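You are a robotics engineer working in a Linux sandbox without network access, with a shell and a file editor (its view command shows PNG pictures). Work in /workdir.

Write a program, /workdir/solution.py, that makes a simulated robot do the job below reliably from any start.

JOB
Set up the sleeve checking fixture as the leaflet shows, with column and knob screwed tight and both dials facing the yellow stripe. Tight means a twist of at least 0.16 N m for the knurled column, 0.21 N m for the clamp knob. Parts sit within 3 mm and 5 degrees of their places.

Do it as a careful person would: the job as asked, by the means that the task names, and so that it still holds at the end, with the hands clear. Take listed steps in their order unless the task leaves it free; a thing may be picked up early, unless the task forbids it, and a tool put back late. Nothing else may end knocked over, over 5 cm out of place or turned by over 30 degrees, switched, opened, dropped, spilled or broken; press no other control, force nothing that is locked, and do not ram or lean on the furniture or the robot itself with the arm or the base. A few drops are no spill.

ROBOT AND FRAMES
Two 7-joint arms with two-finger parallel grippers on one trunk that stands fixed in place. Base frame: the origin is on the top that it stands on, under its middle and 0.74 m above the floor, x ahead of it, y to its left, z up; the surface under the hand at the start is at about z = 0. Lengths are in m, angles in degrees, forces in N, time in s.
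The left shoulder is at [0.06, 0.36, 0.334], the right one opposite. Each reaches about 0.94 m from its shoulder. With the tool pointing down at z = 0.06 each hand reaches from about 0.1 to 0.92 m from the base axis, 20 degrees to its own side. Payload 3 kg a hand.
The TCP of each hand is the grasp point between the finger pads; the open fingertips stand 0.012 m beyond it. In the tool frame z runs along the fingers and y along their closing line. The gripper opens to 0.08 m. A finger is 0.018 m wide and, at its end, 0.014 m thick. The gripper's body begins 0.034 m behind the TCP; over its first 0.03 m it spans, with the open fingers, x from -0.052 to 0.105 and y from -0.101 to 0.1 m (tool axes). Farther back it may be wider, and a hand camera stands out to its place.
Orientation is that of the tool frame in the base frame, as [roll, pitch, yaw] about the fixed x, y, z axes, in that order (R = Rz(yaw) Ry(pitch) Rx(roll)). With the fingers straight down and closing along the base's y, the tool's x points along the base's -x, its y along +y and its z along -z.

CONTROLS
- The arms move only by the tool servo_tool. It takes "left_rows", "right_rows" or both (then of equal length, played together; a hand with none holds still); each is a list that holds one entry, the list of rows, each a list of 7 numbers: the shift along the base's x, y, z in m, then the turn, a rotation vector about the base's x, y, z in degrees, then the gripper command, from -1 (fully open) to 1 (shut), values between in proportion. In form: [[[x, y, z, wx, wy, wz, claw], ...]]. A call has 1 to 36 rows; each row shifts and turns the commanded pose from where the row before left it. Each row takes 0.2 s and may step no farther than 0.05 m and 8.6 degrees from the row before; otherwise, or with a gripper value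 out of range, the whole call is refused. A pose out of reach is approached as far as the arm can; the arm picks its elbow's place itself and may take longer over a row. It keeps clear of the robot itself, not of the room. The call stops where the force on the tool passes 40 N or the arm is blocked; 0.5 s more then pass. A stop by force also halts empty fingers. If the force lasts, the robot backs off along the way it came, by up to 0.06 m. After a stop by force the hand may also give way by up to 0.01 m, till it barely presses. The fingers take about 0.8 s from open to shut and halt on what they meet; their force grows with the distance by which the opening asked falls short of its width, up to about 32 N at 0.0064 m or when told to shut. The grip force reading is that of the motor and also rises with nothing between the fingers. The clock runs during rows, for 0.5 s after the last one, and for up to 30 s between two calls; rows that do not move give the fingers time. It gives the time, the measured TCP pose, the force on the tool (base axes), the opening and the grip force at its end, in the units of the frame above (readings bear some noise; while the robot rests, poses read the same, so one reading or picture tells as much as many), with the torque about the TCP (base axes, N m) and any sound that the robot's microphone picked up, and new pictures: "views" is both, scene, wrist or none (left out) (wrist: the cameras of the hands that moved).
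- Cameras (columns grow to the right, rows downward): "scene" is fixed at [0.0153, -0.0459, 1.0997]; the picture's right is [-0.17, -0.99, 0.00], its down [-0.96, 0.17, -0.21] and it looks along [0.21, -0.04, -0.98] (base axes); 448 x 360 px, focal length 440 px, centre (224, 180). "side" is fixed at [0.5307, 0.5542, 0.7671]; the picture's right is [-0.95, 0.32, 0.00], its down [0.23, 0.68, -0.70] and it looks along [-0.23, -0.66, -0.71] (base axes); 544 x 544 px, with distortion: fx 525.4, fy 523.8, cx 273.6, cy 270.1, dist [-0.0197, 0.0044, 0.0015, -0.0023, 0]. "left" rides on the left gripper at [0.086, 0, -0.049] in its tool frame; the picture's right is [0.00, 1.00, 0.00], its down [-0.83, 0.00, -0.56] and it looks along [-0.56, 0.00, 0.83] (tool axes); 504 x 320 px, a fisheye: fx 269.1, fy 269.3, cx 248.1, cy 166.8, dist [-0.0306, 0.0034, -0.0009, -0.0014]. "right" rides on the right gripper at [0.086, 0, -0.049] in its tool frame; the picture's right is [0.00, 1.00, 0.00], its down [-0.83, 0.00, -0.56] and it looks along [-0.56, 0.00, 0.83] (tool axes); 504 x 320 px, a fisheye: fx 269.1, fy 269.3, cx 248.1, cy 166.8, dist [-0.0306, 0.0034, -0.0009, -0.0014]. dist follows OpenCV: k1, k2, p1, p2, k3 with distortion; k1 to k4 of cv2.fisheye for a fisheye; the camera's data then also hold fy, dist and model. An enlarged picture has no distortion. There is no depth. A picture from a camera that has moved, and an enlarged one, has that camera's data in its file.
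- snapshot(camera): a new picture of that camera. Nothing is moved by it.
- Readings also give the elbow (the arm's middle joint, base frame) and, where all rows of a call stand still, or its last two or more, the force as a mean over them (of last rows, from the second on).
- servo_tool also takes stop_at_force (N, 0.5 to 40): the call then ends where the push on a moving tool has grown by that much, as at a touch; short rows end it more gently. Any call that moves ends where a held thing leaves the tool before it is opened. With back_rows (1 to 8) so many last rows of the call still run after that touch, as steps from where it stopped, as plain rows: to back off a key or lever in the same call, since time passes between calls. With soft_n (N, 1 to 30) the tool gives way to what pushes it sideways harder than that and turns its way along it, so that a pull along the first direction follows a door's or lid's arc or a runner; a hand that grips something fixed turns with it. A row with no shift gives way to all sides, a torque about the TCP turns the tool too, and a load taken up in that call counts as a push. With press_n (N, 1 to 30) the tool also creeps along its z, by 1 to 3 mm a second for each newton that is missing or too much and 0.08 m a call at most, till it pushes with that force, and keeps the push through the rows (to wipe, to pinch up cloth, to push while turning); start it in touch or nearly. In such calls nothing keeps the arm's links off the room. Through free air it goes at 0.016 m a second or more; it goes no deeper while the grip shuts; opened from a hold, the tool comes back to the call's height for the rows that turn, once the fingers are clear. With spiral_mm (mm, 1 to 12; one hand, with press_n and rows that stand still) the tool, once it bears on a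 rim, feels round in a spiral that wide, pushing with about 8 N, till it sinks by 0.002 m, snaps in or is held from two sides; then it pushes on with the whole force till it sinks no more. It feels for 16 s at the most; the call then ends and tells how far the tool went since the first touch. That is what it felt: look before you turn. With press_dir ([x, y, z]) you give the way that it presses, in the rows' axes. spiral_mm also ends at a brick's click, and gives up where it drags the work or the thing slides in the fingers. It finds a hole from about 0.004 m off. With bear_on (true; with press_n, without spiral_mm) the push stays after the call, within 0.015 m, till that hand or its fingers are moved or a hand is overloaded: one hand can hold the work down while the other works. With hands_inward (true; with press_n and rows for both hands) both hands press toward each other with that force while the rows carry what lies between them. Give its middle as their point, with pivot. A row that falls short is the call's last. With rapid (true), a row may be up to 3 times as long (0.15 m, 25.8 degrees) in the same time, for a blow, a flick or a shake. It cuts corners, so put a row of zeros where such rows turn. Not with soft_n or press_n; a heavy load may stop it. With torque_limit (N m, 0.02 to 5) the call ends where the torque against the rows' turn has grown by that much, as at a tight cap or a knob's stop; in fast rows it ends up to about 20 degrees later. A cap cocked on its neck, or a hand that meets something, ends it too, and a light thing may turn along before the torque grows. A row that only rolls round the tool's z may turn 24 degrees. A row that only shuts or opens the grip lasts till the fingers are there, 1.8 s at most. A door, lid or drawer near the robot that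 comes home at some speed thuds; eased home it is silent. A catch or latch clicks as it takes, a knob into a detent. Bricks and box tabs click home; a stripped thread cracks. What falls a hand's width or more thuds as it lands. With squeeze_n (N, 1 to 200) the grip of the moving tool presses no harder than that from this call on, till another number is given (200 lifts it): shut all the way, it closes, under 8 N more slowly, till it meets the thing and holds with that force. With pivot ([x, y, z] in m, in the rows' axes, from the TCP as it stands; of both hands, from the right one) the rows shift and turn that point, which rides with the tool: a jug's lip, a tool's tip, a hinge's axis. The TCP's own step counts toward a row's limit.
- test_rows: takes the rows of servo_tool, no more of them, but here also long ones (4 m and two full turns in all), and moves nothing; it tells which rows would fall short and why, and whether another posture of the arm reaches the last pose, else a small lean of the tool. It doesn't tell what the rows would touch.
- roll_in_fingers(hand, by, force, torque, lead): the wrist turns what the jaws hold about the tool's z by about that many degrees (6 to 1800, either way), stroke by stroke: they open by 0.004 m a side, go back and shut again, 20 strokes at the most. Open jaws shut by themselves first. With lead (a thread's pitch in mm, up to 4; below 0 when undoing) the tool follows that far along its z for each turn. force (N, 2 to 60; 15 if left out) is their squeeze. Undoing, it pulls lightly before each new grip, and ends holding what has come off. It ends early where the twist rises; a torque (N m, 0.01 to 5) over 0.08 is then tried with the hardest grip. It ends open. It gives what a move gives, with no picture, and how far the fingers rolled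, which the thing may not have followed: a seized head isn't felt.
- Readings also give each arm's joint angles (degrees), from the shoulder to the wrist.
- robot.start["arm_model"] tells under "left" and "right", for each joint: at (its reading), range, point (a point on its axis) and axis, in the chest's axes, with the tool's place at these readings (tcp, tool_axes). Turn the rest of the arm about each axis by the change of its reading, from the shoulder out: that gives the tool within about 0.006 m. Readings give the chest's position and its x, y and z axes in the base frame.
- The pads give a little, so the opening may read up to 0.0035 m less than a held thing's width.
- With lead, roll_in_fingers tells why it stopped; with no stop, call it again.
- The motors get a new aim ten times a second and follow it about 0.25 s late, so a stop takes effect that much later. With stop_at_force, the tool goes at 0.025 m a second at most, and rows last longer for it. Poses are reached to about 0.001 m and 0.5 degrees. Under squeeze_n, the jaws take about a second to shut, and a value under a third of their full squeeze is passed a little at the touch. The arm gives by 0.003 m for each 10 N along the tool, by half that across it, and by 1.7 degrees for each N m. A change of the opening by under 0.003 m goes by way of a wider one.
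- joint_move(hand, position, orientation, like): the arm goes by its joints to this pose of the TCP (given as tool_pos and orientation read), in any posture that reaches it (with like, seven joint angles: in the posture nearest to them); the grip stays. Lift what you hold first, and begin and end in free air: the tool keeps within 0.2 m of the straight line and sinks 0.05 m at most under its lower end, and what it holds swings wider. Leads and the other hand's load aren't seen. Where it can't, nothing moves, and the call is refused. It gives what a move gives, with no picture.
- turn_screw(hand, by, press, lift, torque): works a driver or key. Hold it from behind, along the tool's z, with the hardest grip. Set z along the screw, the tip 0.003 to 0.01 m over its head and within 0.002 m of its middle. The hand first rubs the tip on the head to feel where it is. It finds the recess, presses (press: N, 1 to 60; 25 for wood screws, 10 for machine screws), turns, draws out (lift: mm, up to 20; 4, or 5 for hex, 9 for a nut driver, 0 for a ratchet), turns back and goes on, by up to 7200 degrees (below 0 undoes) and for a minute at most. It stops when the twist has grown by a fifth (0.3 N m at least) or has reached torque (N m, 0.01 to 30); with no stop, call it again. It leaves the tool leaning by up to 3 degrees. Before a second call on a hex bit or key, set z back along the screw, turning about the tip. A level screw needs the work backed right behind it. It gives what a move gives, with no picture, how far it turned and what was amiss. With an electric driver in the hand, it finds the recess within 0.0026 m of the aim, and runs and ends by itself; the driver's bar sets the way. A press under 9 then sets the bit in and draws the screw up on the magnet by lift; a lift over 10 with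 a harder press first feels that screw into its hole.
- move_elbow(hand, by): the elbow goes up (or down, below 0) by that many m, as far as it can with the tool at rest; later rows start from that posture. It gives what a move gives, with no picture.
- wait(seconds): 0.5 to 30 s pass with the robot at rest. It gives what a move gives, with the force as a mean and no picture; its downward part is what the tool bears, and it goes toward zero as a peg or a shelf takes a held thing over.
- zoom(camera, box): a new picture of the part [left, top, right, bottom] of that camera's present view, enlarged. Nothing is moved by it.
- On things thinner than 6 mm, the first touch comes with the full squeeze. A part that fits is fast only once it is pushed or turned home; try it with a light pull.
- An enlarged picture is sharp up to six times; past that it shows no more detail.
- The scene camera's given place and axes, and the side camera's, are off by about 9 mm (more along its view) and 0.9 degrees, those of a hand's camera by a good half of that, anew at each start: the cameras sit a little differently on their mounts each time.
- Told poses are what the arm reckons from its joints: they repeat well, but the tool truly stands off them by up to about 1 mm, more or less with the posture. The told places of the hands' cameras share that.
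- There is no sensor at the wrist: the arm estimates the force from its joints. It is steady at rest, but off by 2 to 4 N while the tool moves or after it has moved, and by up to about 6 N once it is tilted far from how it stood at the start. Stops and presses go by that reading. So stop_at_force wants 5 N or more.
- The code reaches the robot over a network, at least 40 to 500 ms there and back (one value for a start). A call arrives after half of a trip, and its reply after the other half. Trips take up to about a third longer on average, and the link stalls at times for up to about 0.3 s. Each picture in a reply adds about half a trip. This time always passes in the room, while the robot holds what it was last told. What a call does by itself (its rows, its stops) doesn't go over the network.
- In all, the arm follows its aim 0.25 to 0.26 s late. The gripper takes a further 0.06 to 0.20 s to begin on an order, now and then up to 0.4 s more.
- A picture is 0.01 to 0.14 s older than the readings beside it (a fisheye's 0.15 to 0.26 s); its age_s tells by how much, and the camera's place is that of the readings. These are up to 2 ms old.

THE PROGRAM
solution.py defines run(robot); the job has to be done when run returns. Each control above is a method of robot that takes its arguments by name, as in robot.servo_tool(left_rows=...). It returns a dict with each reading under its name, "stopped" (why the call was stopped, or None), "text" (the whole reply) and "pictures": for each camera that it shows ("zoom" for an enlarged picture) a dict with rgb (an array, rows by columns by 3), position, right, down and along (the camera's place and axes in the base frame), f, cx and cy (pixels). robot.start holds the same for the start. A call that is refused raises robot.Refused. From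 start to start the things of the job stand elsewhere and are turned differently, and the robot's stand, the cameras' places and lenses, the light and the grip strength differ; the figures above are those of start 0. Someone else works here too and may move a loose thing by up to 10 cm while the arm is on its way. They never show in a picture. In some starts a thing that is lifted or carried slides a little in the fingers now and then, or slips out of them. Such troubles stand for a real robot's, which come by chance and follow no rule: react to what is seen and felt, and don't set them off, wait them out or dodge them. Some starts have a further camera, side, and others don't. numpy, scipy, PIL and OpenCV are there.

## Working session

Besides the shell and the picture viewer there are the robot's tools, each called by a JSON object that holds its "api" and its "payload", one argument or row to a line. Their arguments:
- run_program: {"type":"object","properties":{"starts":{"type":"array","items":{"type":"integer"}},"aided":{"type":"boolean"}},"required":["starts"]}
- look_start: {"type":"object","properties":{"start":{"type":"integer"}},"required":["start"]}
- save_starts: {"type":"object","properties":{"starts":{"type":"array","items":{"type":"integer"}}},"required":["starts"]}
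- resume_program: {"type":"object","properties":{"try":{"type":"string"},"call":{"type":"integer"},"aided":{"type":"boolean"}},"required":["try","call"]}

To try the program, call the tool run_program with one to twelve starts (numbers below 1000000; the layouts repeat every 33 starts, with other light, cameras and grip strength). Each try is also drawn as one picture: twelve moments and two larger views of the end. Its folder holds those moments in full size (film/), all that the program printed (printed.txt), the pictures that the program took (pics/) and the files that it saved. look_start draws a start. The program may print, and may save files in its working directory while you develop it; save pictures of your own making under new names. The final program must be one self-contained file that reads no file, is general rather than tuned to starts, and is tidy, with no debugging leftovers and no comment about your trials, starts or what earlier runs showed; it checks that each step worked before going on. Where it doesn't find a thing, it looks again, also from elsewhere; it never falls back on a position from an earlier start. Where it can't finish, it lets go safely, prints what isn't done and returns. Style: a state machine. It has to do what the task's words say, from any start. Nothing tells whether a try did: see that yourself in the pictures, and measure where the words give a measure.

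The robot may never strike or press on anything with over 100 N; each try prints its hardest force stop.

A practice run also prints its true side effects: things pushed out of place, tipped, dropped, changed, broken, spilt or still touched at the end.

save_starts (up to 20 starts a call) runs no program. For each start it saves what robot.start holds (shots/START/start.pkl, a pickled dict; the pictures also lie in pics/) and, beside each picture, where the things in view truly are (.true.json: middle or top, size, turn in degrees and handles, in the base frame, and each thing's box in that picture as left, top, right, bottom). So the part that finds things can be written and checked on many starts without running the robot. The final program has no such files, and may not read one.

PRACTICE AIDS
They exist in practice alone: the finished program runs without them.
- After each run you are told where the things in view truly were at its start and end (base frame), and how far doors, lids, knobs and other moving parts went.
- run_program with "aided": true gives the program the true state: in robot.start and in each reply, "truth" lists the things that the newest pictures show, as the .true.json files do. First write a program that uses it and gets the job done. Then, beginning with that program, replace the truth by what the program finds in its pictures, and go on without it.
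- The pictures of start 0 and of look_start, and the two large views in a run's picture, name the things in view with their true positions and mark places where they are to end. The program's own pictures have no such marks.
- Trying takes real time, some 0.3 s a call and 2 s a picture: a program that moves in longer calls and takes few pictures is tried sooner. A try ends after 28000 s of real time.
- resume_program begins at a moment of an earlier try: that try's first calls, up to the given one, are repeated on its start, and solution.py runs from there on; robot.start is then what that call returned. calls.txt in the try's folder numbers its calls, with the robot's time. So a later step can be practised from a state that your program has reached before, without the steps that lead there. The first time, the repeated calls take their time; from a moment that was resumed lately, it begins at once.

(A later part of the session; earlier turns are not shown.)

```bash
cd /workdir && cat src/h_find.py
```

```text
# ---------------------------------------------------------------- finding the base, the boards and the leaflet

FOOTPRINTS = {"base": ((-58, 50), (-128, 128)), "pin block": ((-92, 92), (-95, 95)),
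              "parts board": ((-122, 122), (-120, 120)), "leaflet": ((-96, 52), (-210, 210))}
MAP_CELL = 6 * MM
MAP_POINTS = np.stack(np.meshgrid(np.arange(-0.1, 0.85, MAP_CELL), np.arange(-0.85, 0.85, MAP_CELL), [0.012],
                                  indexing="ij"), axis=-1)[:, :, 0]


def cover_map(pictures):
    """The table from above: 1 where something covers the wood, -1 where it is bare, 0 where it wasn't seen."""
    covered, seen = np.zeros((2, *MAP_POINTS.shape[:2]), np.float32)
    for picture in pictures:
        shown = picture.shows(MAP_POINTS)
        bare = picture.colours[picture.index(picture.project(MAP_POINTS)[0])] == WOOD
        covered += shown * np.where(bare, -1, 1)
        seen += shown
    return covered / np.maximum(seen, 1)


def table_outline(pictures):
    bare = cv2.morphologyEx((cover_map(pictures) < 0).astype(np.uint8), cv2.MORPH_OPEN, np.ones((4, 4), np.uint8))
    return cv2.convexHull(MAP_POINTS[bare > 0][:, :2].astype(np.float32))


def footprint_guesses(kind, cover, count=8):
    """Level poses at which the thing's footprint is covered and the wood round it is bare."""
    footprint = box(*FOOTPRINTS[kind], (-100, 100))
    ticks = np.arange(-45, 46) * MAP_CELL
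    around = np.stack(np.meshgrid(ticks, ticks, [0], indexing="ij"), axis=-1)[:, :, 0]
    yaws = np.arange(0, 360, 8)
    responses = []
    for yaw in yaws:
        gap = footprint.gap(around @ turn(Z, yaw))
        within, without = (gap < 0) & (gap > -0.03), (gap >= 0) & (gap < 0.015)
        responses.append(cv2.filter2D(cover, -1, (within / within.sum() - without / without.sum()).astype(np.float32),
                                      borderType=cv2.BORDER_CONSTANT))
    best, best_yaw = np.max(responses, axis=0), yaws[np.argmax(responses, axis=0)]
    guesses = []
    for _ in range(count):
        at = np.unravel_index(best.argmax(), best.shape)
        T = pose(MAP_POINTS[at] * [1, 1, 0], turn(Z, best_yaw[at]))
        middle = footprint.pose[:3, 3]
        guesses += [T @ pose(middle, turn(Z, quarter)) @ pose(-middle) for quarter in (0, 90, 180, 270)]
        best[np.linalg.norm(MAP_POINTS - MAP_POINTS[at], axis=-1) < 0.02] = -np.inf
    return np.array(guesses)


def showing(pictures, shape, poses, share=0.15):
    """The pictures that hold a fair part of the shape at any of these poses."""
    points = apply_all(np.array(poses), shape.points[:60])
    return [picture for picture in pictures if picture.inside(picture.project(points)[0]).mean(axis=1).max() > share]


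def find_large(kind, pictures, cell, slack=2.5 * MM):
    """The base, a board or the leaflet, or None."""
    shape = SHAPES[kind]
    cover = cover_map(pictures)
    cover[clearance([solid for thing in cell.things for solid in thing.solids()],
                    MAP_POINTS[..., None, :] * [1, 1, 0.3]) < 8 * MM] = -1
    guesses = footprint_guesses(kind, cover)
    fit = Fit(shape, guesses, showing(pictures, shape, guesses, 0.25), cell.solids(), LEVEL, samples=150)
    fit.refine(12, 6, 3).keep(4, slack)
    if kind == "leaflet":
        guesses = [T @ pose(panels * LEAFLET_PANEL * MM * Y) for T in fit.poses[:2] for panels in range(-2, 3)]
        fit = Fit(shape, guesses, showing(pictures, shape, guesses, 0.1), cell.solids(), LEVEL, samples=150).refine(6)
    fit.refine(3, 1.5, 0.7).keep(1, slack)
    return Thing(kind, fit.poses[0], 1.0) if fit.score[0] > FAINT_FIT else None


BASE_MARKS = MM * np.array([(x, y, BASE_TOP) for x in (-45, 0, 35) for y in (-70, 0, 70)])


def sighting_of_base(picture, guess, reach):
    """How well a picture shows the base within this reach of a guess, and the pixels of its marks if so."""
    ticks = (np.arange(-most, most + 1, step) for most, step in zip(reach, (6, 6, 8)))
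    guesses = [guess @ pose(MM * np.array(offset)) for offset in itertools.product(*ticks)]
    fit = Fit(SHAPES["base"], guesses, [picture], spread=(20, 20, 10, 0.7, 0.7, 2), samples=100)
    fit.refine(4, 2).keep(10)
    fit.samples = 600
    fit.refine(2, 1, 0.4).keep(1)
    return fit.score[0], picture.project(apply(fit.as_seen(0)[0], BASE_MARKS))[0]


def adjust(calibrations, groups, sightings, base):
    """Finds how the cameras sit and where the base stands, so that the sightings agree; returns their misfits."""
    start = base.pose.copy()
    own_end = 3 + 9 * len(calibrations)
    likely = np.r_[np.full(3, 0.1), np.tile(np.repeat([0.008, 0.012, 0.0005], 3), len(calibrations)),
                   np.tile(np.repeat([0.0005, 0.0015], 3), len(groups))]
    misses = {}

    def misfits(values):
        base.pose = start @ nudge(np.r_[values[:2], 0, 0, 0, values[2]])
        for calibration, own in zip(calibrations, values[3:own_end].reshape(-1, 9)):
            calibration.mount_fix, calibration.offset = nudge(own[:6]), own[6:]
        for group, error in zip(groups, values[own_end:].reshape(-1, 6)):
            for picture in filter(sightings.__contains__, group):
                found, depth = picture.project(apply(base.pose @ nudge(error), BASE_MARKS))
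                misses[picture] = ((found - sightings[picture]) * depth[:, None] / picture.f).ravel()
        return np.concatenate([values / likely, *(miss / (0.3 * MM) for miss in misses.values())])

    best = least_squares(misfits, 0 * likely, loss="soft_l1", f_scale=2, x_scale=likely).x
    misfits(best)
    log('calibrated', len(sightings), np.round([np.abs(m).mean() * 1e3 for m in misses.values()], 2), (best[3:own_end] * 1e3).round(1).tolist(), np.abs(best[own_end:].reshape(-1, 6)[:, :3] * 1e3).max(axis=1).round(1))  #dev
    return {picture: np.abs(miss).mean() for picture, miss in misses.items()}


def calibrate(calibrations, groups, base):
    """Tunes the cameras on pictures of the base; those of a group share one posture and the arm's error there.

    Returns whether enough of them agree in the end.
    """
    for reach, share in (((18, 36, 24), 0.85), ((6, 6, 0), 0.7), ((0, 0, 0), 0.7)):
        sightings = {}
        for calibration in calibrations:
            found = {picture: sighting_of_base(picture, base.pose, reach)
                     for picture in itertools.chain(*groups) if picture.calibration is calibration}
            log('scores', np.round([v[0] for v in found.values()], 2))  #dev
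            least = max([GOOD_FIT, *(share * score for score, _ in found.values())])
            sightings.update({picture: pixels for picture, (score, pixels) in found.items() if score > least})
        misses = adjust(calibrations, groups, sightings, base)
    return all(sum(picture.calibration is calibration and miss < 0.4 * MM for picture, miss in misses.items()) >= 4
               for calibration in calibrations)


# ---------------------------------------------------------------- finding the loose parts

COUNTS = {"bridge": 1, "spigot": 1, "knob": 1, "sleeve": 1, "column": 1, "pillar": 1, "dial": 2, "bush": 2, "button": 3,
          "washer": 1}
GROUNDS = "base", "pin block", "parts board"
PIN_LENGTHS = {"button": 13, "spigot": 13, "pillar": 13, "bush": 11}


def leanings(*rings):
    """Rotations that lean z by each (degrees, count) ring's angle, in count directions, and keep x level."""
    return np.array([turn(Z, 360 * k / count) @ turn(X, degrees) for degrees, count in rings for k in range(count)])


ANY_WAY = leanings((0, 1), (30, 6), (60, 8), (90, 16), (180, 1))
FACE_UP = turn(Y, 90)

# Patches of colour that betray a part: kind, classes, least and greatest half width in mm, height of their middle
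BLOBS = [("button", [BRASS, GLARE], 3.5, 12, 19), ("bush", [BRASS, GLARE], 3.5, 14, 15),
         ("spigot", [ORANGE], 6, 26, 24), ("knob", [RED], 6, 24, 12),
         ("column", [DARK], 6, 16, 30), ("column", [DARK, PALE, GLARE], 9, 16, 30),
         ("pillar", [DARK, PALE, GLARE], 5, 12, 42)]

# Round rims that betray a part: kind, radius, the rim's pose on the part, the ways in which it may lean
RIMS = [("sleeve", 28, pose(30 * MM * Z), leanings((0, 1), (30, 6), (80, 12))),
        ("washer", 13, pose(8 * MM * Z), leanings((0, 1), (33, 8))),
        ("column", 13, pose(58 * MM * Z), leanings((0, 1))),
        ("pillar", 10, pose(71 * MM * Z), leanings((0, 1))),
        ("dial", 21.5, pose(DIAL_CENTRE * MM * Z - 9 * MM * X, FACE_UP.T),
         leanings((0, 1), (28, 8), (52, 12), (72, 18), (90, 20)))]

# Barrels that betray a part where it lies on ground of its own colour: kind, radius, length, height of their middle
BARRELS = [("column", 13, 56, 29), ("pillar", 10, 56, 43)]


def ground_under(point, cell):
    """The height of the table, board or base under a point."""
    tops = [solid.pose[2, 3] + solid.half[2] for thing in cell.of_kind(*GROUNDS)
            for solid in thing.solids() if solid.gap(np.r_[point[:2], solid.pose[2, 3]]) < 0]
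    return max(tops, default=0.0)


def resting(shape, rotations, anchor, picture, pixel, cell):
    """The poses in which the shape, so turned, rests with its anchor point seen at the pixel."""
    rises = -((shape.skin - anchor) @ rotations[:, 2].T).min(axis=0)
    ground = ground_under(picture.on_level(pixel, np.median(rises) + 0.01), cell)
    return [pose(picture.on_level(pixel, rise + ground) - R @ anchor, R) for R, rise in zip(rotations, rises)]


def peaks(values, apart, least):
    """Pixels of the local maxima of a map, highest first."""
    apart = int(apart) | 1
    tops = np.argwhere((values >= cv2.dilate(values, np.ones((apart, apart), np.uint8))) & (values > least))
    return tops[np.argsort(-values[tuple(tops.T)])][:, ::-1]


def millimetre(picture):
    """About how many pixels a millimetre on the table spans."""
    return MM * picture.f / distance(picture.on_level(picture.size / 2, 0.015), picture.eye)


def blob_sites(picture, classes, least, most, base):
    """The middles of patches of these colours and of about this half width, the base's yellow left out."""
    scale = millimetre(picture)
    mask = np.isin(picture.colours, classes).astype(np.uint8)
    behind = picture.on_level(np.column_stack([columns, rows]), 0.0)
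    for patch in YELLOW_PATCHES if BRASS in classes else ():
        over = patch.moved(base.pose).hides(behind, picture.eye)
        if over.any():
            redness = tints(picture.rgb)[rows[over], columns[over]] @ [1, -0.2, 0]
            mask[rows[over], columns[over]] = redness > np.percentile(redness, 30) + 0.08
    outlines = cv2.findContours(mask, cv2.RETR_CCOMP, cv2.CHAIN_APPROX_SIMPLE)[0]
    for outline in outlines:
        if cv2.contourArea(outline) < np.pi * (6 * scale) ** 2:
            cv2.drawContours(mask, [outline], -1, 1, cv2.FILLED)
    width = cv2.GaussianBlur(cv2.distanceTransform(np.pad(mask, 1), cv2.DIST_L2, 5)[1:-1, 1:-1], (0, 0), scale) / scale
    return [pixel for pixel in peaks(width, 12 * scale, least * 0.8) if width[pixel[1], pixel[0]] < most]


def level_edges(picture, height, free):
    """The free edges, taken to lie at this height: points, directions and the normals of their planes of sight."""
    points = picture.on_level(picture.edges[free], height)
    along = unit(picture.on_level((picture.edges + picture.edge_normals[:, ::-1] * [-1, 1])[free], height) - points)
    return points, along, unit(np.cross(points - picture.eye, along))


def barrel_sites(picture, radius, length, free):
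    """The middles of lying cylinders of this size, found by their two sides, each with the direction of its axis."""
    height, ticks = 0.016 + radius * MM, np.arange(-200, 201) * MM
    points, along, planes = level_edges(picture, height, free)
    centre = picture.on_level(picture.size / 2, height)
    found = []
    for frame in (turn(Z, degrees) for degrees in range(0, 180, 4)):
        alike = np.abs(along @ frame[:, 0]) > 0.99
        x, y, _ = ((points[alike] - centre) @ frame).T
        offset = radius * MM / np.maximum(np.abs(planes[alike] @ frame[:, 1]), 0.3)
        sides = (np.histogram2d(x, y + sign * offset, [ticks[::2], ticks])[0].clip(0, 1) for sign in (-1, 1))
        votes = np.multiply(*(cv2.blur(cv2.dilate(side, np.ones((1, 3))), (1, length // 2)) for side in sides))
        found += [(votes[i, j], centre + frame @ [ticks[2 * i], ticks[j], 0], frame[:, 0])
                  for j, i in peaks(cv2.GaussianBlur(votes, (0, 0), 1), 25, 0.1)]
    found.sort(key=lambda site: -site[0])
    return [(middle, axis) for k, (_, middle, axis) in enumerate(found)
            if all(distance(middle, better) > 8 * MM for _, better, _ in found[:k])][:10]


def rim_sites(picture, radius, height, rotations, free):
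    """Pixels at which circles of this radius have their middle, each with the way that it leans."""
    scale = millimetre(picture) / 2
    points, _, planes = level_edges(picture, height, free)
    size = picture.size // 2
    votes = np.zeros((len(rotations), size[1], size[0]), np.float32)
    for layer, rotation in zip(votes, rotations):
        inward = radius * MM * unit(planes - np.outer(planes @ rotation[:, 2], rotation[:, 2]))
        pixels = picture.project(np.vstack([points + inward, points - inward]))[0]
        pixels = np.rint(pixels[picture.inside(pixels)] / 2).astype(int)
        np.add.at(layer, (pixels[:, 1], pixels[:, 0]), 1)
        blur = (0.6 + 0.04 * radius) * scale
        layer[:] = cv2.GaussianBlur(layer, (0, 0), blur) * blur ** 2 / (2 * radius * scale)
    best = votes.max(axis=0)
    return [(2 * pixel, rotations[np.argsort(-votes[:, pixel[1], pixel[0]])[:2 + len(rotations) // 3]])
            for pixel in peaks(best, 1.2 * radius * scale, 0.2)[:5]]


def bridge_guesses(picture, cell):
    _, labels, stats, _ = cv2.connectedComponentsWithStats((picture.colours == BLUE).astype(np.uint8))
    for label in np.flatnonzero(stats[:, cv2.CC_STAT_AREA] > 250 * millimetre(picture) ** 2)[1:]:
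        points = picture.on_level(np.argwhere(labels == label)[::7, ::-1], 0.018)
        points = points[picture.shows(points, [solid for thing in cell.of_kind("leaflet") for solid in thing.solids()])]
        if len(points) > 30:
            middle = points.mean(axis=0)
            along = np.linalg.svd(points - middle, full_matrices=False)[2][0]
            reach = (points - middle) @ along
            yield middle, [pose(middle + along * (end - 0.092 * np.sign(end)), axes(Z, np.cross(along, Z)) @ R)
                           @ pose(-6 * MM * Z) for end in (reach.min(), reach.max())
                           for R in (np.eye(3), turn(X, 15), turn(X, -15), turn(Y, 25), turn(Y, -25), turn(Y, 90))]


def sites(kind, picture, cell):
    """Places in a picture that may show a part of this kind, each with guesses of its pose."""
    shape = SHAPES[kind]
    taken = cell.fixed + [solid for thing in cell.things if thing.kind not in GROUNDS for solid in thing.solids()]
    if kind == "bridge":
        yield from bridge_guesses(picture, cell)
    for block, (owner, x, y, _) in itertools.product(cell.of_kind("pin block"), PIN_BLOCK_HOLES):
        stored = block.pose @ pose(MM * np.array([x, y, PIN_BLOCK_TOP - PIN_LENGTHS.get(kind, 0)]))
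        fits = owner == kind or (owner, kind) == ("bush", "button")
        if fits and picture.shows(apply(stored, shape.middle)[None])[0]:
            yield apply(stored, shape.middle), [stored]
    for seat in cell.open_seats(kind):
        if picture.shows(apply(seat.pose, shape.middle)[None])[0] and seat.tries:
            yield apply(seat.pose, shape.middle), [seat.pose, shifted(seat.pose, Z * seat.depth * MM / 2)]
    for _, classes, least, most, height in (blob for blob in BLOBS if blob[0] == kind):
        for pixel in blob_sites(picture, classes, least, most, *cell.of_kind("base")):
            place = picture.on_level(pixel, BASE_TOP * MM)
            if cell.on_table(place) and picture.shows(place[None], taken)[0]:
                yield place, resting(shape, ANY_WAY, height * MM * Z, picture, pixel, cell)
    free = picture.shows(picture.on_level(picture.edges, 0.004), taken) & ~picture.claimed[1:]
    for _, radius, length, height in (barrel for barrel in BARRELS if barrel[0] == kind):
        for place, axis in barrel_sites(picture, radius, length, free):
            if ground_under(place, cell) > 0:
                rotations, pixel = np.array([axes(axis, Z), axes(-axis, Z)]), picture.project(place)[0]
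                yield place, [T for step in range(-15, 16, 5)
                              for T in resting(shape, rotations, (height + step) * MM * Z, picture, pixel, cell)]
    for _, radius, rim, rotations in (rim for rim in RIMS if rim[0] == kind):
        height = 0.008 + (0.018 if kind == "dial" else rim[2, 3])
        for pixel, leans in rim_sites(picture, radius, height, rotations, free):
            guesses = resting(shape, leans @ rim[:3, :3].T, rim[:3, 3], picture, pixel, cell)
            yield picture.on_level(pixel, height), guesses + [T @ flipped(kind) for T in guesses]


def about(point, axis, degrees):
    return pose(point, turn(axis, degrees)) @ pose(-point)


def about_dial(axis, degrees):
    return about(DIAL_CENTRE * MM * Z, axis, degrees)


def flipped(kind):
    """The turn that puts a part the other way up in the same room."""
    return about_dial(Z, 180) if kind == "dial" else about(SHAPES[kind].middle, X, 180)


# Turns after which a part looks much the same
ROLLS = {"dial": [about_dial(X, degrees) for degrees in range(0, 360, 10)],
         "bridge": [about(SHAPES["bridge"].middle, Y, degrees) for degrees in range(0, 180, 15)]}


def shaken(T, shape, count=16):
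    """The pose and some that lie a little off it."""
    steps = np.random.default_rng(1).normal(size=(count, 6)) * np.repeat([0.7 * MM, 0.06], 3)
    return [T] + [T @ pose(shape.middle) @ nudge(step) @ pose(-shape.middle) for step in steps]


def best_fit(kind, guesses, pictures, blockers, samples=120):
    """The pose, near one of the guesses, that suits the pictures best, and its score."""
    shape = SHAPES[kind]
    pictures = showing(pictures, shape, guesses)[-4:]
    fit = Fit(shape, guesses, pictures, blockers, samples=60).refine(4, 2).keep(4)
    if kind in ROLLS and fit.score[0] > 0.12:
        guesses = [T @ roll for T in fit.poses for roll in ROLLS[kind]]
        fit = Fit(shape, guesses, pictures, blockers, samples=90).refine(2).keep(4)
    if fit.score[0] > 0.22:
        guesses = [*fit.poses[1:], *shaken(fit.poses[0], shape)]
        guesses += [fit.poses[0] @ flipped(kind), *(fit.poses[0] @ pose(k * 6 * MM * X) for k in (-2, -1, 1, 2))]
        fit = Fit(shape, guesses, pictures, blockers, samples=samples).refine(1.5, 0.7).keep(1)
    return fit.poses[0], fit.score[0]


def settled(thing, pictures, cell):
    """A pose that stands flat on what is under it, if the pictures bear that out; else the pose as it is."""
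    shape, T = thing.shape, thing.pose
    up = min(((X, -X) if thing.kind == "dial" else (Z, -Z)), key=lambda axis: angle(T[:3, :3] @ axis, Z))
    if angle(T[:3, :3] @ up, Z) > 14:
        return T
    rotation = aligning(T[:3, :3] @ up, Z) @ T[:3, :3]
    ground = ground_under(thing.middle, cell)
    height = -((shape.skin - shape.middle) @ rotation[2]).min()
    levels = {ground, ground - PIN_LENGTHS.get(thing.kind, 0) * MM}
    guesses = [pose(np.r_[thing.middle[:2], level + height] - rotation @ shape.middle, rotation)
               for level in levels if abs(level + height - thing.middle[2]) < 7 * MM and level >= 0]
    if not guesses:
        return T
    pictures, blockers = showing(pictures, shape, guesses)[-4:], cell.solids(but=[thing])
    flat = Fit(shape, guesses, pictures, blockers, LEVEL, samples=200).refine(2, 1, 0.5).keep(1)
    loose = Fit(shape, [T], pictures, blockers, samples=200).refine(1, 0.5).keep(1)
    return flat.poses[0] if flat.score[0] > 0.93 * loose.score[0] - 0.01 else T


def overlaps(thing, cell):
    """Whether the thing would share its room with another thing or the robot."""
    entered = any(np.isfinite(seat.height_of(thing)) for seat in cell.open_seats(thing.kind))
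    others = [other for other in cell.of_kind("leaflet", *COUNTS)
              if other is not thing and not (entered and other.fitted)
              and (other.kind == thing.kind or other.score > min(FAIR_FIT, thing.score))]
    sunk = clearance([solid for other in others for solid in other.solids()],
                     apply(thing.pose, thing.shape.skin)[:, None]) < -2 * MM
    grounds = cell.fixed + [solid for ground in cell.of_kind(*GROUNDS) for solid in ground.solids()]
    return (sunk.mean() > 0.06 or clearance(grounds, thing.middle[None]) < -7 * MM
            or any(distance(thing.middle, other.middle) < 7 * MM for other in others))


def candidates(kind, pictures, cell):
    """Things of this kind that the pictures may show, the clearest first."""
    found, tried = [], []
    for picture in pictures:
        for place, guesses in sites(kind, picture, cell):
            if cell.on_table(place) and all(distance(place, other) > (0.004 if score < CLEAR_FIT else 0.012)
                                            for other, score in tried):
                thing = Thing(kind, *best_fit(kind, guesses, pictures, cell.solids()))
                tried.append((place, thing.score))
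                if thing.score > FAINT_FIT:
                    found.append(thing)
    return sorted(found, key=lambda thing: -thing.score)
```

```bash
cd /workdir && cat src/i_survey.py; sed -n 196,260p runs/051_start357/log.txt | cut -c1-200
```

```text
# ---------------------------------------------------------------- looking over the table

def sweep_spots(round_number):
    """Spots that cover the table row by row; each round takes other ones."""
    xs, ys = ((0.13, 0.33, 0.53), np.linspace(0.6, -0.6, 7)) if round_number % 2 == 0 else (
        (0.05, 0.23, 0.43, 0.6), np.linspace(-0.7, 0.7, 8))
    return [np.array([x, y, 0.01]) for row, y in enumerate(ys) for x in xs[::1 - 2 * (row % 2)]]


def overview(cell, spot, round_number=0):
    return cell.look(spot, 0.145, 0.42 - 0.04 * min(round_number, 2), ((86, 70, 55), (68, 82, 55))[round_number > 0])


def views_of_base(cell, hand, base):
    """Groups of pictures of the base: one with only the wrist turning between them, the others single."""
    top = apply(base.pose, BASE_TOP * MM * Z)
    q, strain = hand.arm.postures(pose(top + 0.13 * Z, TOOL_DOWN) @ SPINS[::4])
    rolled, singles = [], []
    for roll in np.linspace(hand.arm.low[6] + 0.5, hand.arm.high[6] - 0.5, 4):
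        with suppress(Setback):
            cell.travel(hand, np.r_[q.reshape(-1, 7)[strain.argmin(), :6], roll])
            rolled.append(cell.picture(hand, top, 0.1))
    for span, elevations in ((0.25, (86, 75)), (0.4, (55, 65)), (0.3, (35, 45))):
        singles += filter(None, [cell.look(top, 0.11, span, elevations, singles, base, [hand])])
    return [rolled, *zip(singles)]


def find_furnishings(cell, pictures):
    """Adds the boards and the leaflet that the pictures show and that aren't known yet."""
    for kind in ("parts board", "pin block", "leaflet"):
        if not cell.of_kind(kind):
            cell.things += filter(None, [find_large(kind, pictures, cell, 5 * MM)])
    for picture in pictures:
        cell.explain(picture, base_too=True)


def guesses_from(picture, thing, cell):
    """Poses near the thing's believed place that one picture suggests, at several distances from the camera."""
    for place, poses in sites(thing.kind, picture, cell):
        if distance(place[:2], thing.middle[:2]) < max(thing.shape.radius, 0.025):
            T = best_fit(thing.kind, poses, [picture], cell.solids())[0]
            ray = unit(apply(T, thing.shape.middle) - picture.eye)
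            yield from (*poses, *(shifted(T, depth * MM * ray) for depth in range(-15, 16, 5)))


def examine(cell, thing):
    """Looks at a part from close by and from two sides or more. It is kept, in its true pose, only if it is there."""
    shape, pictures, best = thing.shape, [], (thing.pose, 0.0, [])
    guesses = [*shaken(thing.pose, shape, 6), thing.pose @ flipped(thing.kind)]
    before = thing.middle  #dev
    cell.forget(thing)
    while len(pictures) < 4 and (not best[2] or 0.8 * FAINT_FIT < best[1] < FAIR_FIT):
        picture = cell.look(thing.middle, shape.radius + 0.035, 0.25 + shape.radius / 2, (56, 70, 45, 84), pictures)
        if picture is None:
            break
        cell.explain(picture, base_too=True)
        guesses += guesses_from(picture, thing, cell)
        for pair in ((other, picture) for other in pictures if distance(other.eye, picture.eye) > 0.05):
            best = max(best, (*best_fit(thing.kind, guesses, pair, cell.solids(), 250), pair), key=lambda fit: fit[1])
        pictures.append(picture)
    thing.pose, thing.score, pair = best
    log('  examine', thing.kind, round(thing.score, 2), before.round(3), '->', thing.middle.round(4), 'tilt', round(angle(thing.pose[:3, 2], Z)), [p.n for p in pictures], [p.n for p in pair], overlaps(thing, cell), TRUTH(thing))  #dev
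    if thing.score < GOOD_FIT or overlaps(thing, cell) or apply(thing.pose, shape.skin)[:, 2].min() < -5 * MM:
        return False
    thing.pose = settled(thing, pair, cell)
    cell.things.append(thing)
    for surplus in sorted(cell.of_kind(thing.kind), key=lambda each: each.credit)[:-COUNTS[thing.kind]]:
        if surplus.credit < CLEAR_FIT:
            cell.forget(surplus)
    return thing in cell.things


def missing_kinds(cell, least=FAIR_FIT):
    return [kind for kind, count in COUNTS.items() if sum(each.credit >= least for each in cell.of_kind(kind)) < count]


def find_parts(cell, pictures, kinds, least=FAIR_FIT):
    """Adds the missing parts that the pictures show and a close look bears out."""
    doubted = []
    for thing in sorted((each for kind in kinds for each in candidates(kind, pictures, cell)),
                        key=lambda each: -each.score):
        if thing.kind not in missing_kinds(cell, least) or overlaps(thing, cell):
            continue
        log(' candidate', thing.kind, round(thing.score, 2), thing.middle.round(3), TRUTH(thing))  #dev
        like = [place for kind, place in doubted if kind == thing.kind]
        if len(like) < 4 and all(distance(place, thing.middle) > 0.02 for place in like):
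            place = thing.middle
            if not examine(cell, thing):
                doubted.append((thing.kind, place))


def survey(cell, attempt):
    """Finds the base, tunes both cameras on it, and finds all else that lies in plain view."""
    pictures, cell.things = [], []
    for hand in cell.hands:
        hand.calibration = Calibration()
    for round_number in (attempt, attempt + 1):
        pictures += filter(None, (overview(cell, spot, round_number) for spot in sweep_spots(round_number)))
        for calibration in {picture.calibration for picture in pictures}:
            calibration.learn_wood([picture for picture in pictures if picture.calibration is calibration])
        base = find_large("base", pictures, cell, 20 * MM)
        if base:
            break
    else:
        raise Setback("the fixture's base was not found")
    cell.things = [base]
    groups = [group for hand in sorted(cell.hands, key=cell.is_parked) for group in views_of_base(cell, hand, base)]
    if not calibrate([hand.calibration for hand in cell.hands], groups, base):
        raise Setback("the cameras' views of the base do not agree")
    cell.seats, cell.outline = seats_on(base), table_outline(pictures)
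    find_furnishings(cell, pictures)
    find_parts(cell, pictures, COUNTS)
    log('large', [(t.kind, t.pose[:3, 3].round(4).tolist()) for t in cell.things if not t.shape.loose])  #dev
    for kind in missing_kinds(cell):
        search(cell, kind, None, 1)
    return base


def look_for(cell, kind, spot, round_number=0, least=FAIR_FIT):
    """Looks at one spot for a part of this kind, and for whatever else is missing."""
    picture = overview(cell, spot, round_number)
    if picture:
        find_furnishings(cell, [picture])
        find_parts(cell, [picture], [kind], least)
        find_parts(cell, [picture], [other for other in missing_kinds(cell) if other != kind])


def search(cell, kind, near, rounds=3):
    """Looks for the missing parts of a kind, first round this place or their board and then all over the table.

    Only a clear find cuts the first round short.
    """
    for board in cell.of_kind("pin block" if kind in PIN_LENGTHS else "parts board")[:near is None]:
        near = board.middle
    for round_number in range(1, rounds + 1):
        spots, least = sweep_spots(round_number), 0.55 if round_number == 1 else FAIR_FIT
        if near is not None:
            near = near * [1, 1, 0] + 0.01 * Z
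            ring = [near + 0.12 * heading(degrees) for degrees in range(20 * round_number, 360 + 20 * round_number, 72)]
            spots = [near, *ring, *sorted(spots, key=lambda spot: distance(spot, near))]
        for spot in spots:
            if kind not in missing_kinds(cell, least):
                return
            if cell.on_table(spot, -0.08):
                look_for(cell, kind, spot, round_number, least)
    plan left tilt 0 cost 0.0 open 8.0 to_seat True pad [ 0.  0. 18.] leave [0.3397 0.0205 0.051 ]
    shift sleeve [ 0.4 -0.4 -0.1] 0.56 120
    closed 55.7 [ 0.9 -2.2  0.9]
CARRY sleeve t=1198 real=1226 cpu=165
   DROP sleeve [ 0.354 -0.066  0.166]
      exc left servo_tool the sleeve slipped out of the fingers
   !! CARRY the sleeve slipped out of the fingers
RECOVER sleeve t=1204 real=1229 cpu=165
CHOOSE sleeve t=1206 real=1230 cpu=165
SEARCH sleeve t=1206 real=1230 cpu=165
 candidate sleeve 0.41 [ 0.463 -0.164  0.018] | truth err [-7.6  0.1 -3. ] tilt 12 yaw -108.0
  examine sleeve 0.62 [ 0.463 -0.164  0.018] -> [ 0.4716 -0.1643  0.0202] tilt 12 [126, 127] [126, 127] True | truth err [ 0.6 -0.3 -0.8] tilt 12 yaw -108.0
 candidate sleeve 0.35 [ 0.346 -0.27   0.039] | truth err [-124.8 -106.3   18.4] tilt 12 yaw -108.0
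  examine sleeve 0.12 [ 0.346 -0.27   0.039] -> [ 0.3337 -0.2686  0.0119] tilt 9 [129, 130] [129, 130] False | truth err [-137.3 -104.6   -9.1] tilt 12 yaw -108.0
 candidate sleeve 0.43 [ 0.465 -0.16   0.028] | truth err [-6.   3.8  7.3] tilt 12 yaw -108.0
  examine sleeve 0.64 [ 0.465 -0.16   0.028] -> [ 0.4715 -0.1642  0.02  ] tilt 12 [164, 165] [164, 165] True | truth err [ 0.5 -0.2 -1. ] tilt 12 yaw -108.0
 candidate sleeve 0.42 [ 0.461 -0.16   0.029] | truth err [-9.6  4.1  7.9] tilt 12 yaw -108.0
  examine sleeve 0.62 [ 0.461 -0.16   0.029] -> [ 0.4716 -0.1642  0.0203] tilt 12 [169, 170] [169, 170] True | truth err [ 0.6 -0.2 -0.7] tilt 12 yaw -108.0
GIVE_UP sleeve t=1874 real=1635 cpu=235
END 1638
```

```bash
cd /workdir && sed -n 414,475p runs/051_start356/log.txt | grep -v "shift base" | cut -c1-200; echo ======; sed -n 214,262p runs/051_start360/log.txt | grep -v "shift base" | cut -c1-200; sed -n 456,476p runs/051_start360/log.txt | cut -c1-200
```

```text
PLAN bush t=2203 real=2145 cpu=308
TAKE bush t=2203 real=2147 cpu=310
    plan left tilt 0 cost 2.0 open 8.0 to_seat True pad [ 0.   0.  24.5] leave [ 0.2901 -0.1038  0.1055]
    shift bush [-0.3 -0.1  0.2] 0.74 251
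    closed 19.4 [-1.6  1.  -0.4]
CARRY bush t=2222 real=2156 cpu=311
   DROP bush [ 0.295 -0.099  0.144]
      exc left servo_tool the bush slipped out of the fingers
   !! CARRY the bush slipped out of the fingers
RECOVER bush t=2229 real=2161 cpu=311
CHOOSE bush t=2231 real=2162 cpu=311
EXAMINE bush t=2231 real=2162 cpu=311
  examine bush 0.8 [0.551 0.142 0.01 ] -> [0.5502 0.1418 0.0106] tilt 1 [252, 253] [252, 253] False | truth err [ 0.2 -1.2  0.6] tilt 0 yaw -168.0
PLAN bush t=2240 real=2169 cpu=313
TAKE bush t=2240 real=2172 cpu=315
    plan left tilt -10 cost 8.9 open 8.0 to_seat True pad [ 3.1  0.  26.7] leave [ 0.2897 -0.1023  0.1079]
    shift bush [-0.2 -0.5  0.3] 0.74 254
    closed 19.0 [-0.3  0.4 -0.6]
CARRY bush t=2261 real=2183 cpu=315
    hold bush [-0.6  0.1 -0.6] [-0.  -0.3  0. ] 0.56 255 19.0 tilt 0.2 | truth err [-0.2 -2.1  0.5] tilt 0 yaw 178.0
INSERT bush t=2265 real=2188 cpu=316
      stop 2268.1 servo_tool {'stop_at_force': 14, 'sum': [-0.0, -0.5, -35.1, 0.2, -0.0, 0.3], 'n': 2, 'claw': 1.0} stopped in row 2 (left hand): the force on the tool changed by as much as was asked;
   !! INSERT the left hand was held up: stopped in row 2 (left hand): the force on the tool changed by as much as was asked; the commanded pose now lies on the row
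RECOVER bush t=2268 real=2192 cpu=316
    hold bush [-0.1  0.1 -0.2] [-0.2  0.3  0.1] 0.55 256 19.0 tilt 0.3 | truth err [ 0.1 -2.4  0.7] tilt 3 yaw 177.0
CARRY bush t=2270 real=2195 cpu=316
    hold bush [-0.2 -0.1  0. ] [-0.1  0.4  0.1] 0.65 257 19.0 tilt 0.5 | truth err [ 0.9 -2.2  0.6] tilt 3 yaw 178.0
SET_DOWN bush t=2274 real=2200 cpu=317
CHOOSE bush t=2286 real=2208 cpu=317
EXAMINE bush t=2286 real=2208 cpu=317
  examine bush 0.77 [0.5  0.2  0.01] -> [0.4997 0.2015 0.01  ] tilt 1 [258, 259] [258, 259] False | truth err [ 0.7 -1.5  0. ] tilt 0 yaw 178.0
PLAN bush t=2295 real=2215 cpu=319
TAKE bush t=2295 real=2216 cpu=320
    plan left tilt 0 cost 1.5 open 8.0 to_seat True pad [ 0.   0.  24.5] leave [ 0.2901 -0.1038  0.1055]
    shift bush [-0.2  0.1  0.1] 0.78 260
    closed 19.0 [-0.9  0.8 -1.5]
CARRY bush t=2316 real=2226 cpu=321
    hold bush [-1.2 -0.  -0. ] [-0.  -0.3  0. ] 0.57 261 19.0 tilt 0.6 | truth err [0.2 0.7 0. ] tilt 1 yaw 88.0
INSERT bush t=2320 real=2230 cpu=321
      stop 2323.3 servo_tool {'stop_at_force': 14, 'sum': [0.5, -0.0, -33.6, 0.1, 0.1, -0.1], 'n': 2, 'claw': 1.0} stopped in row 2 (left hand): the force on the tool changed by as much as was asked; 
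   !! INSERT the left hand was held up: stopped in row 2 (left hand): the force on the tool changed by as much as was asked; the commanded pose now lies on the row
RECOVER bush t=2323 real=2233 cpu=321
    hold bush [-1.3 -0.1 -3.8] [ 0. -4.  0.] 0.57 262 19.0 tilt 3.7 | truth err [-0.   1.5 -0. ] tilt 3 yaw 88.0
CARRY bush t=2326 real=2237 cpu=322
    hold bush [ 0.3  0.1 -0.1] [ 0.  -0.1  0. ] 0.7 263 19.0 tilt 0.2 | truth err [-0.7  1.   0.1] tilt 1 yaw 88.0
SET_DOWN bush t=2336 real=2247 cpu=322
CHOOSE bush t=2349 real=2253 cpu=322
EXAMINE bush t=2349 real=2253 cpu=322
  examine bush 0.79 [0.54 0.24 0.01] -> [0.5411 0.2385 0.0101] tilt 1 [264, 265] [264, 265] False | truth err [ 1.1 -0.5  0.1] tilt 0 yaw 88.0
PLAN bush t=2358 real=2259 cpu=324
TAKE bush t=2358 real=2261 cpu=326
    plan left tilt 0 cost 1.7 open 8.0 to_seat True pad [ 0.   0.  24.5] leave [ 0.2901 -0.1038  0.1055]
    shift bush [0.1 0.2 0.2] 0.78 266
    closed 19.0 [-1.   1.1 -0.5]
CARRY bush t=2375 real=2269 cpu=326
    hold bush [-1.4  0.  -0.2] [-0.  -0.2  0. ] 0.66 267 19.0 tilt 0.3 | truth err [-1.4 -1.8 -0.5] tilt 0 yaw -91.0
INSERT bush t=2381 real=2273 cpu=326
      stop 2384.6 servo_tool {'stop_at_force': 14, 'sum': [-0.3, 0.8, -34.5, -0.2, 0.0, 0.3], 'n': 2, 'claw': 1.0} stopped in row 2 (left hand): the force on the tool changed by as much as was asked; 
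   !! INSERT the left hand was held up: stopped in row 2 (left hand): the force on the tool changed by as much as was asked; the commanded pose now lies on the row
RECOVER bush t=2385 real=2275 cpu=326
    hold bush [-2.  -0.1 -6.1] [ 0.1  3.  -0. ] 0.6 268 19.0 tilt 3.0 | truth err [-2.3 -3.1 -0.5] tilt 4 yaw -91.0
CARRY bush t=2387 real=2278 cpu=327
======
    closed 19.7 [ 1.4 -1.8 -0.7]
CARRY pillar t=1229 real=1272 cpu=184
   DROP pillar [0.557 0.054 0.192]
      exc right servo_tool the pillar slipped out of the fingers
   !! CARRY the pillar slipped out of the fingers
RECOVER pillar t=1236 real=1279 cpu=185
CHOOSE pillar t=1238 real=1279 cpu=185
SEARCH pillar t=1238 real=1279 cpu=185
 candidate pillar 0.57 [0.434 0.04  0.018] | truth err [-6.6 -9.4  8.1] tilt 90 yaw -94.0
  examine pillar 0.52 [0.434 0.04  0.018] -> [0.4366 0.0497 0.0101] tilt 90 [137, 138, 139, 140] [138, 140] False | truth err [-4.4  0.7  0.1] tilt 90 yaw -94.0
 candidate pillar 0.44 [0.442 0.051 0.06 ] | truth err [ 0.6  1.7 49.8] tilt 90 yaw -94.0
  examine pillar 0.36 [0.442 0.051 0.06 ] -> [0.4258 0.0499 0.0083] tilt 97 [141, 142, 143, 144] [141, 144] True | truth err [-15.2   0.9  -1.7] tilt 90 yaw -94.0
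 candidate pillar 0.52 [ 0.339 -0.007  0.054] | truth err [-102.   -55.5   44.3] tilt 90 yaw -94.0
  examine pillar 0.07 [ 0.339 -0.007  0.054] -> [ 0.3403 -0.0042  0.0553] tilt 175 [148, 149] [148, 149] False | truth err [-100.7  -53.2   45.3] tilt 90 yaw -94.0
 candidate pillar 0.44 [ 0.398 -0.11   0.01 ] | truth err [ -42.5 -158.8    0.2] tilt 90 yaw -94.0
  examine pillar 0.11 [ 0.398 -0.11   0.01 ] -> [ 0.438 -0.127  0.058] tilt 159 [150, 151] [150, 151] False | truth err [  -3. -176.   48.] tilt 90 yaw -94.0
 candidate pillar 0.5 [0.475 0.04  0.044] | truth err [33.6 -8.5 34.2] tilt 90 yaw -94.0
  examine pillar 0.56 [0.475 0.04  0.044] -> [0.441  0.0492 0.0093] tilt 90 [155, 156, 157, 158] [155, 158] True | truth err [-0.   0.2 -0.7] tilt 90 yaw -94.0
 candidate pillar 0.36 [0.402 0.045 0.043] | truth err [-39.   -3.9  32.8] tilt 90 yaw -94.0
  examine pillar 0.55 [0.402 0.045 0.043] -> [0.441  0.0486 0.0093] tilt 90 [162, 163] [162, 163] True | truth err [-0.  -0.4 -0.7] tilt 90 yaw -94.0
 candidate pillar 0.53 [ 0.458 -0.183  0.053] | truth err [  17.2 -231.8   42.6] tilt 90 yaw -94.0
  examine pillar 0.03 [ 0.458 -0.183  0.053] -> [ 0.4588 -0.175   0.0549] tilt 7 [168, 169] [168, 169] False | truth err [  17.8 -224.    44.9] tilt 90 yaw -94.0
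 candidate pillar 0.48 [ 0.458 -0.187  0.049] | truth err [  17.2 -236.2   39.2] tilt 90 yaw -94.0
 candidate pillar 0.45 [ 0.458 -0.193  0.049] | truth err [  17.2 -241.8   38.7] tilt 90 yaw -94.0
 candidate pillar 0.45 [ 0.458 -0.194  0.049] | truth err [  17.2 -242.6   39.4] tilt 90 yaw -94.0
 candidate pillar 0.44 [ 0.458 -0.186  0.052] | truth err [  17.3 -235.3   41.5] tilt 90 yaw -94.0
 candidate pillar 0.44 [ 0.458 -0.212  0.049] | truth err [  17.3 -260.8   39.2] tilt 90 yaw -94.0
  examine pillar 0.07 [ 0.458 -0.212  0.049] -> [ 0.4571 -0.2011  0.0361] tilt 39 [170, 171] [170, 171] False | truth err [  16.1 -250.1   26.1] tilt 90 yaw -94.0
 candidate pillar 0.43 [ 0.458 -0.227  0.049] | truth err [  17.4 -275.9   38.9] tilt 90 yaw -94.0
 candidate pillar 0.43 [ 0.458 -0.211  0.049] | truth err [  17.3 -259.7   39.4] tilt 90 yaw -94.0
 candidate pillar 0.43 [ 0.458 -0.2    0.049] | truth err [  17.3 -248.8   39.4] tilt 90 yaw -94.0
 candidate pillar 0.43 [ 0.458 -0.208  0.048] | truth err [  17.3 -256.9   38.1] tilt 90 yaw -94.0
 candidate pillar 0.41 [ 0.458 -0.237  0.05 ] | truth err [  17.4 -286.5   39.8] tilt 90 yaw -94.0
  examine pillar 0.04 [ 0.458 -0.237  0.05 ] -> [ 0.4618 -0.2337  0.0501] tilt 30 [172, 173] [172, 173] False | truth err [  20.8 -282.7   40.1] tilt 90 yaw -94.0
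 candidate pillar 0.38 [ 0.458 -0.173  0.048] | truth err [  17.2 -221.5   38.1] tilt 90 yaw -94.0
 candidate pillar 0.37 [ 0.459 -0.326  0.034] | truth err [  18.  -375.2   23.6] tilt 90 yaw -94.0
  examine pillar 0.34 [ 0.459 -0.326  0.034] -> [ 0.4568 -0.3195  0.0039] tilt 91 [174, 175, 176, 177] [174, 177] False | truth err [  15.8 -368.5   -6.1] tilt 90 yaw -94.0
 candidate pillar 0.36 [ 0.459 -0.3    0.047] | truth err [  17.7 -349.2   37.3] tilt 90 yaw -94.0
 candidate pillar 0.36 [ 0.459 -0.301  0.049] | truth err [  17.7 -350.    38.7] tilt 90 yaw -94.0
 candidate pillar 0.35 [ 0.459 -0.326  0.048] | truth err [  17.8 -374.7   38.5] tilt 90 yaw -94.0
 candidate pillar 0.34 [ 0.459 -0.313  0.049] | truth err [  17.8 -361.6   39. ] tilt 90 yaw -94.0
 candidate pillar 0.32 [ 0.458 -0.279  0.049] | truth err [  17.4 -327.8   39.1] tilt 90 yaw -94.0
 candidate pillar 0.32 [ 0.458 -0.284  0.049] | truth err [  17.5 -333.3   38.6] tilt 90 yaw -94.0
 candidate pillar 0.32 [ 0.458 -0.279  0.048] | truth err [  17.5 -327.5   37.8] tilt 90 yaw -94.0
 candidate pillar 0.32 [ 0.458 -0.269  0.052] | truth err [  17.4 -318.5   41.9] tilt 90 yaw -94.0
 candidate pillar 0.32 [ 0.458 -0.266  0.052] | truth err [  17.2 -314.6   41.9] tilt 90 yaw -94.0
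 candidate pillar 0.71 [ 0.111 -0.159  0.047] | truth err [-329.6 -208.1   37.3] tilt 90 yaw -94.0
  examine pillar 0.38 [ 0.111 -0.159  0.047] -> [ 0.12   -0.1867  0.0349] tilt 150 [179, 180, 181, 182] [180, 182] False | truth err [-321.  -235.7   24.9] tilt 90 yaw -94.0
 candidate pillar 0.71 [ 0.114 -0.194  0.048] | truth err [-326.7 -242.8   38.4] tilt 90 yaw -94.0
    closed 19.1 [ 0.2 -0.6  1.4]
CARRY bush t=2506 real=2223 cpu=354
   DROP bush [0.351 0.098 0.143]
      exc left servo_tool the bush slipped out of the fingers
   !! CARRY the bush slipped out of the fingers
RECOVER bush t=2512 real=2226 cpu=354
CHOOSE bush t=2514 real=2226 cpu=354
EXAMINE bush t=2514 real=2226 cpu=354
  examine bush 0.75 [0.196 0.128 0.01 ] -> [0.1962 0.1277 0.0101] tilt 1 [283, 284] [283, 284] False | truth err [-0.8  0.7  0.1] tilt 0 yaw 81.0
PLAN bush t=2528 real=2233 cpu=355
TAKE bush t=2528 real=2235 cpu=357
    plan right tilt 0 cost 1.4 open 8.0 to_seat True pad [ 0.   0.  24.5] leave [0.3396 0.097  0.1055]
    shift bush [0.2 0.2 0.1] 0.77 285
    closed 19.1 [-0.2 -0.3 -0.6]
CARRY bush t=2548 real=2242 cpu=357
    hold bush [-0.2  0.   0.1] [ 0.  -0.2  0. ] 0.54 286 19.1 tilt 0.3 | truth err [0.1 1.1 0.6] tilt 0 yaw 66.0
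INSERT bush t=2551 real=2245 cpu=357
      stop 2555.6 servo_tool {'stop_at_force': 14, 'sum': [-0.5, 0.9, -34.4, 0.0, 0.1, 0.1], 'n': 2, 'claw': 1.0} stopped in row 2 (right hand): the force on the tool changed by as much as was asked; 
   !! INSERT the right hand was held up: stopped in row 2 (right hand): the force on the tool changed by as much as was asked; the commanded pose now lies on the r
RECOVER bush t=2556 real=2248 cpu=357
    hold bush [-0.1  0.  -0.9] [0. 0. 0.] 0.57 287 19.1 tilt 0.2 | truth err [-0.5  2.4  0. ] tilt 1 yaw 66.0
```

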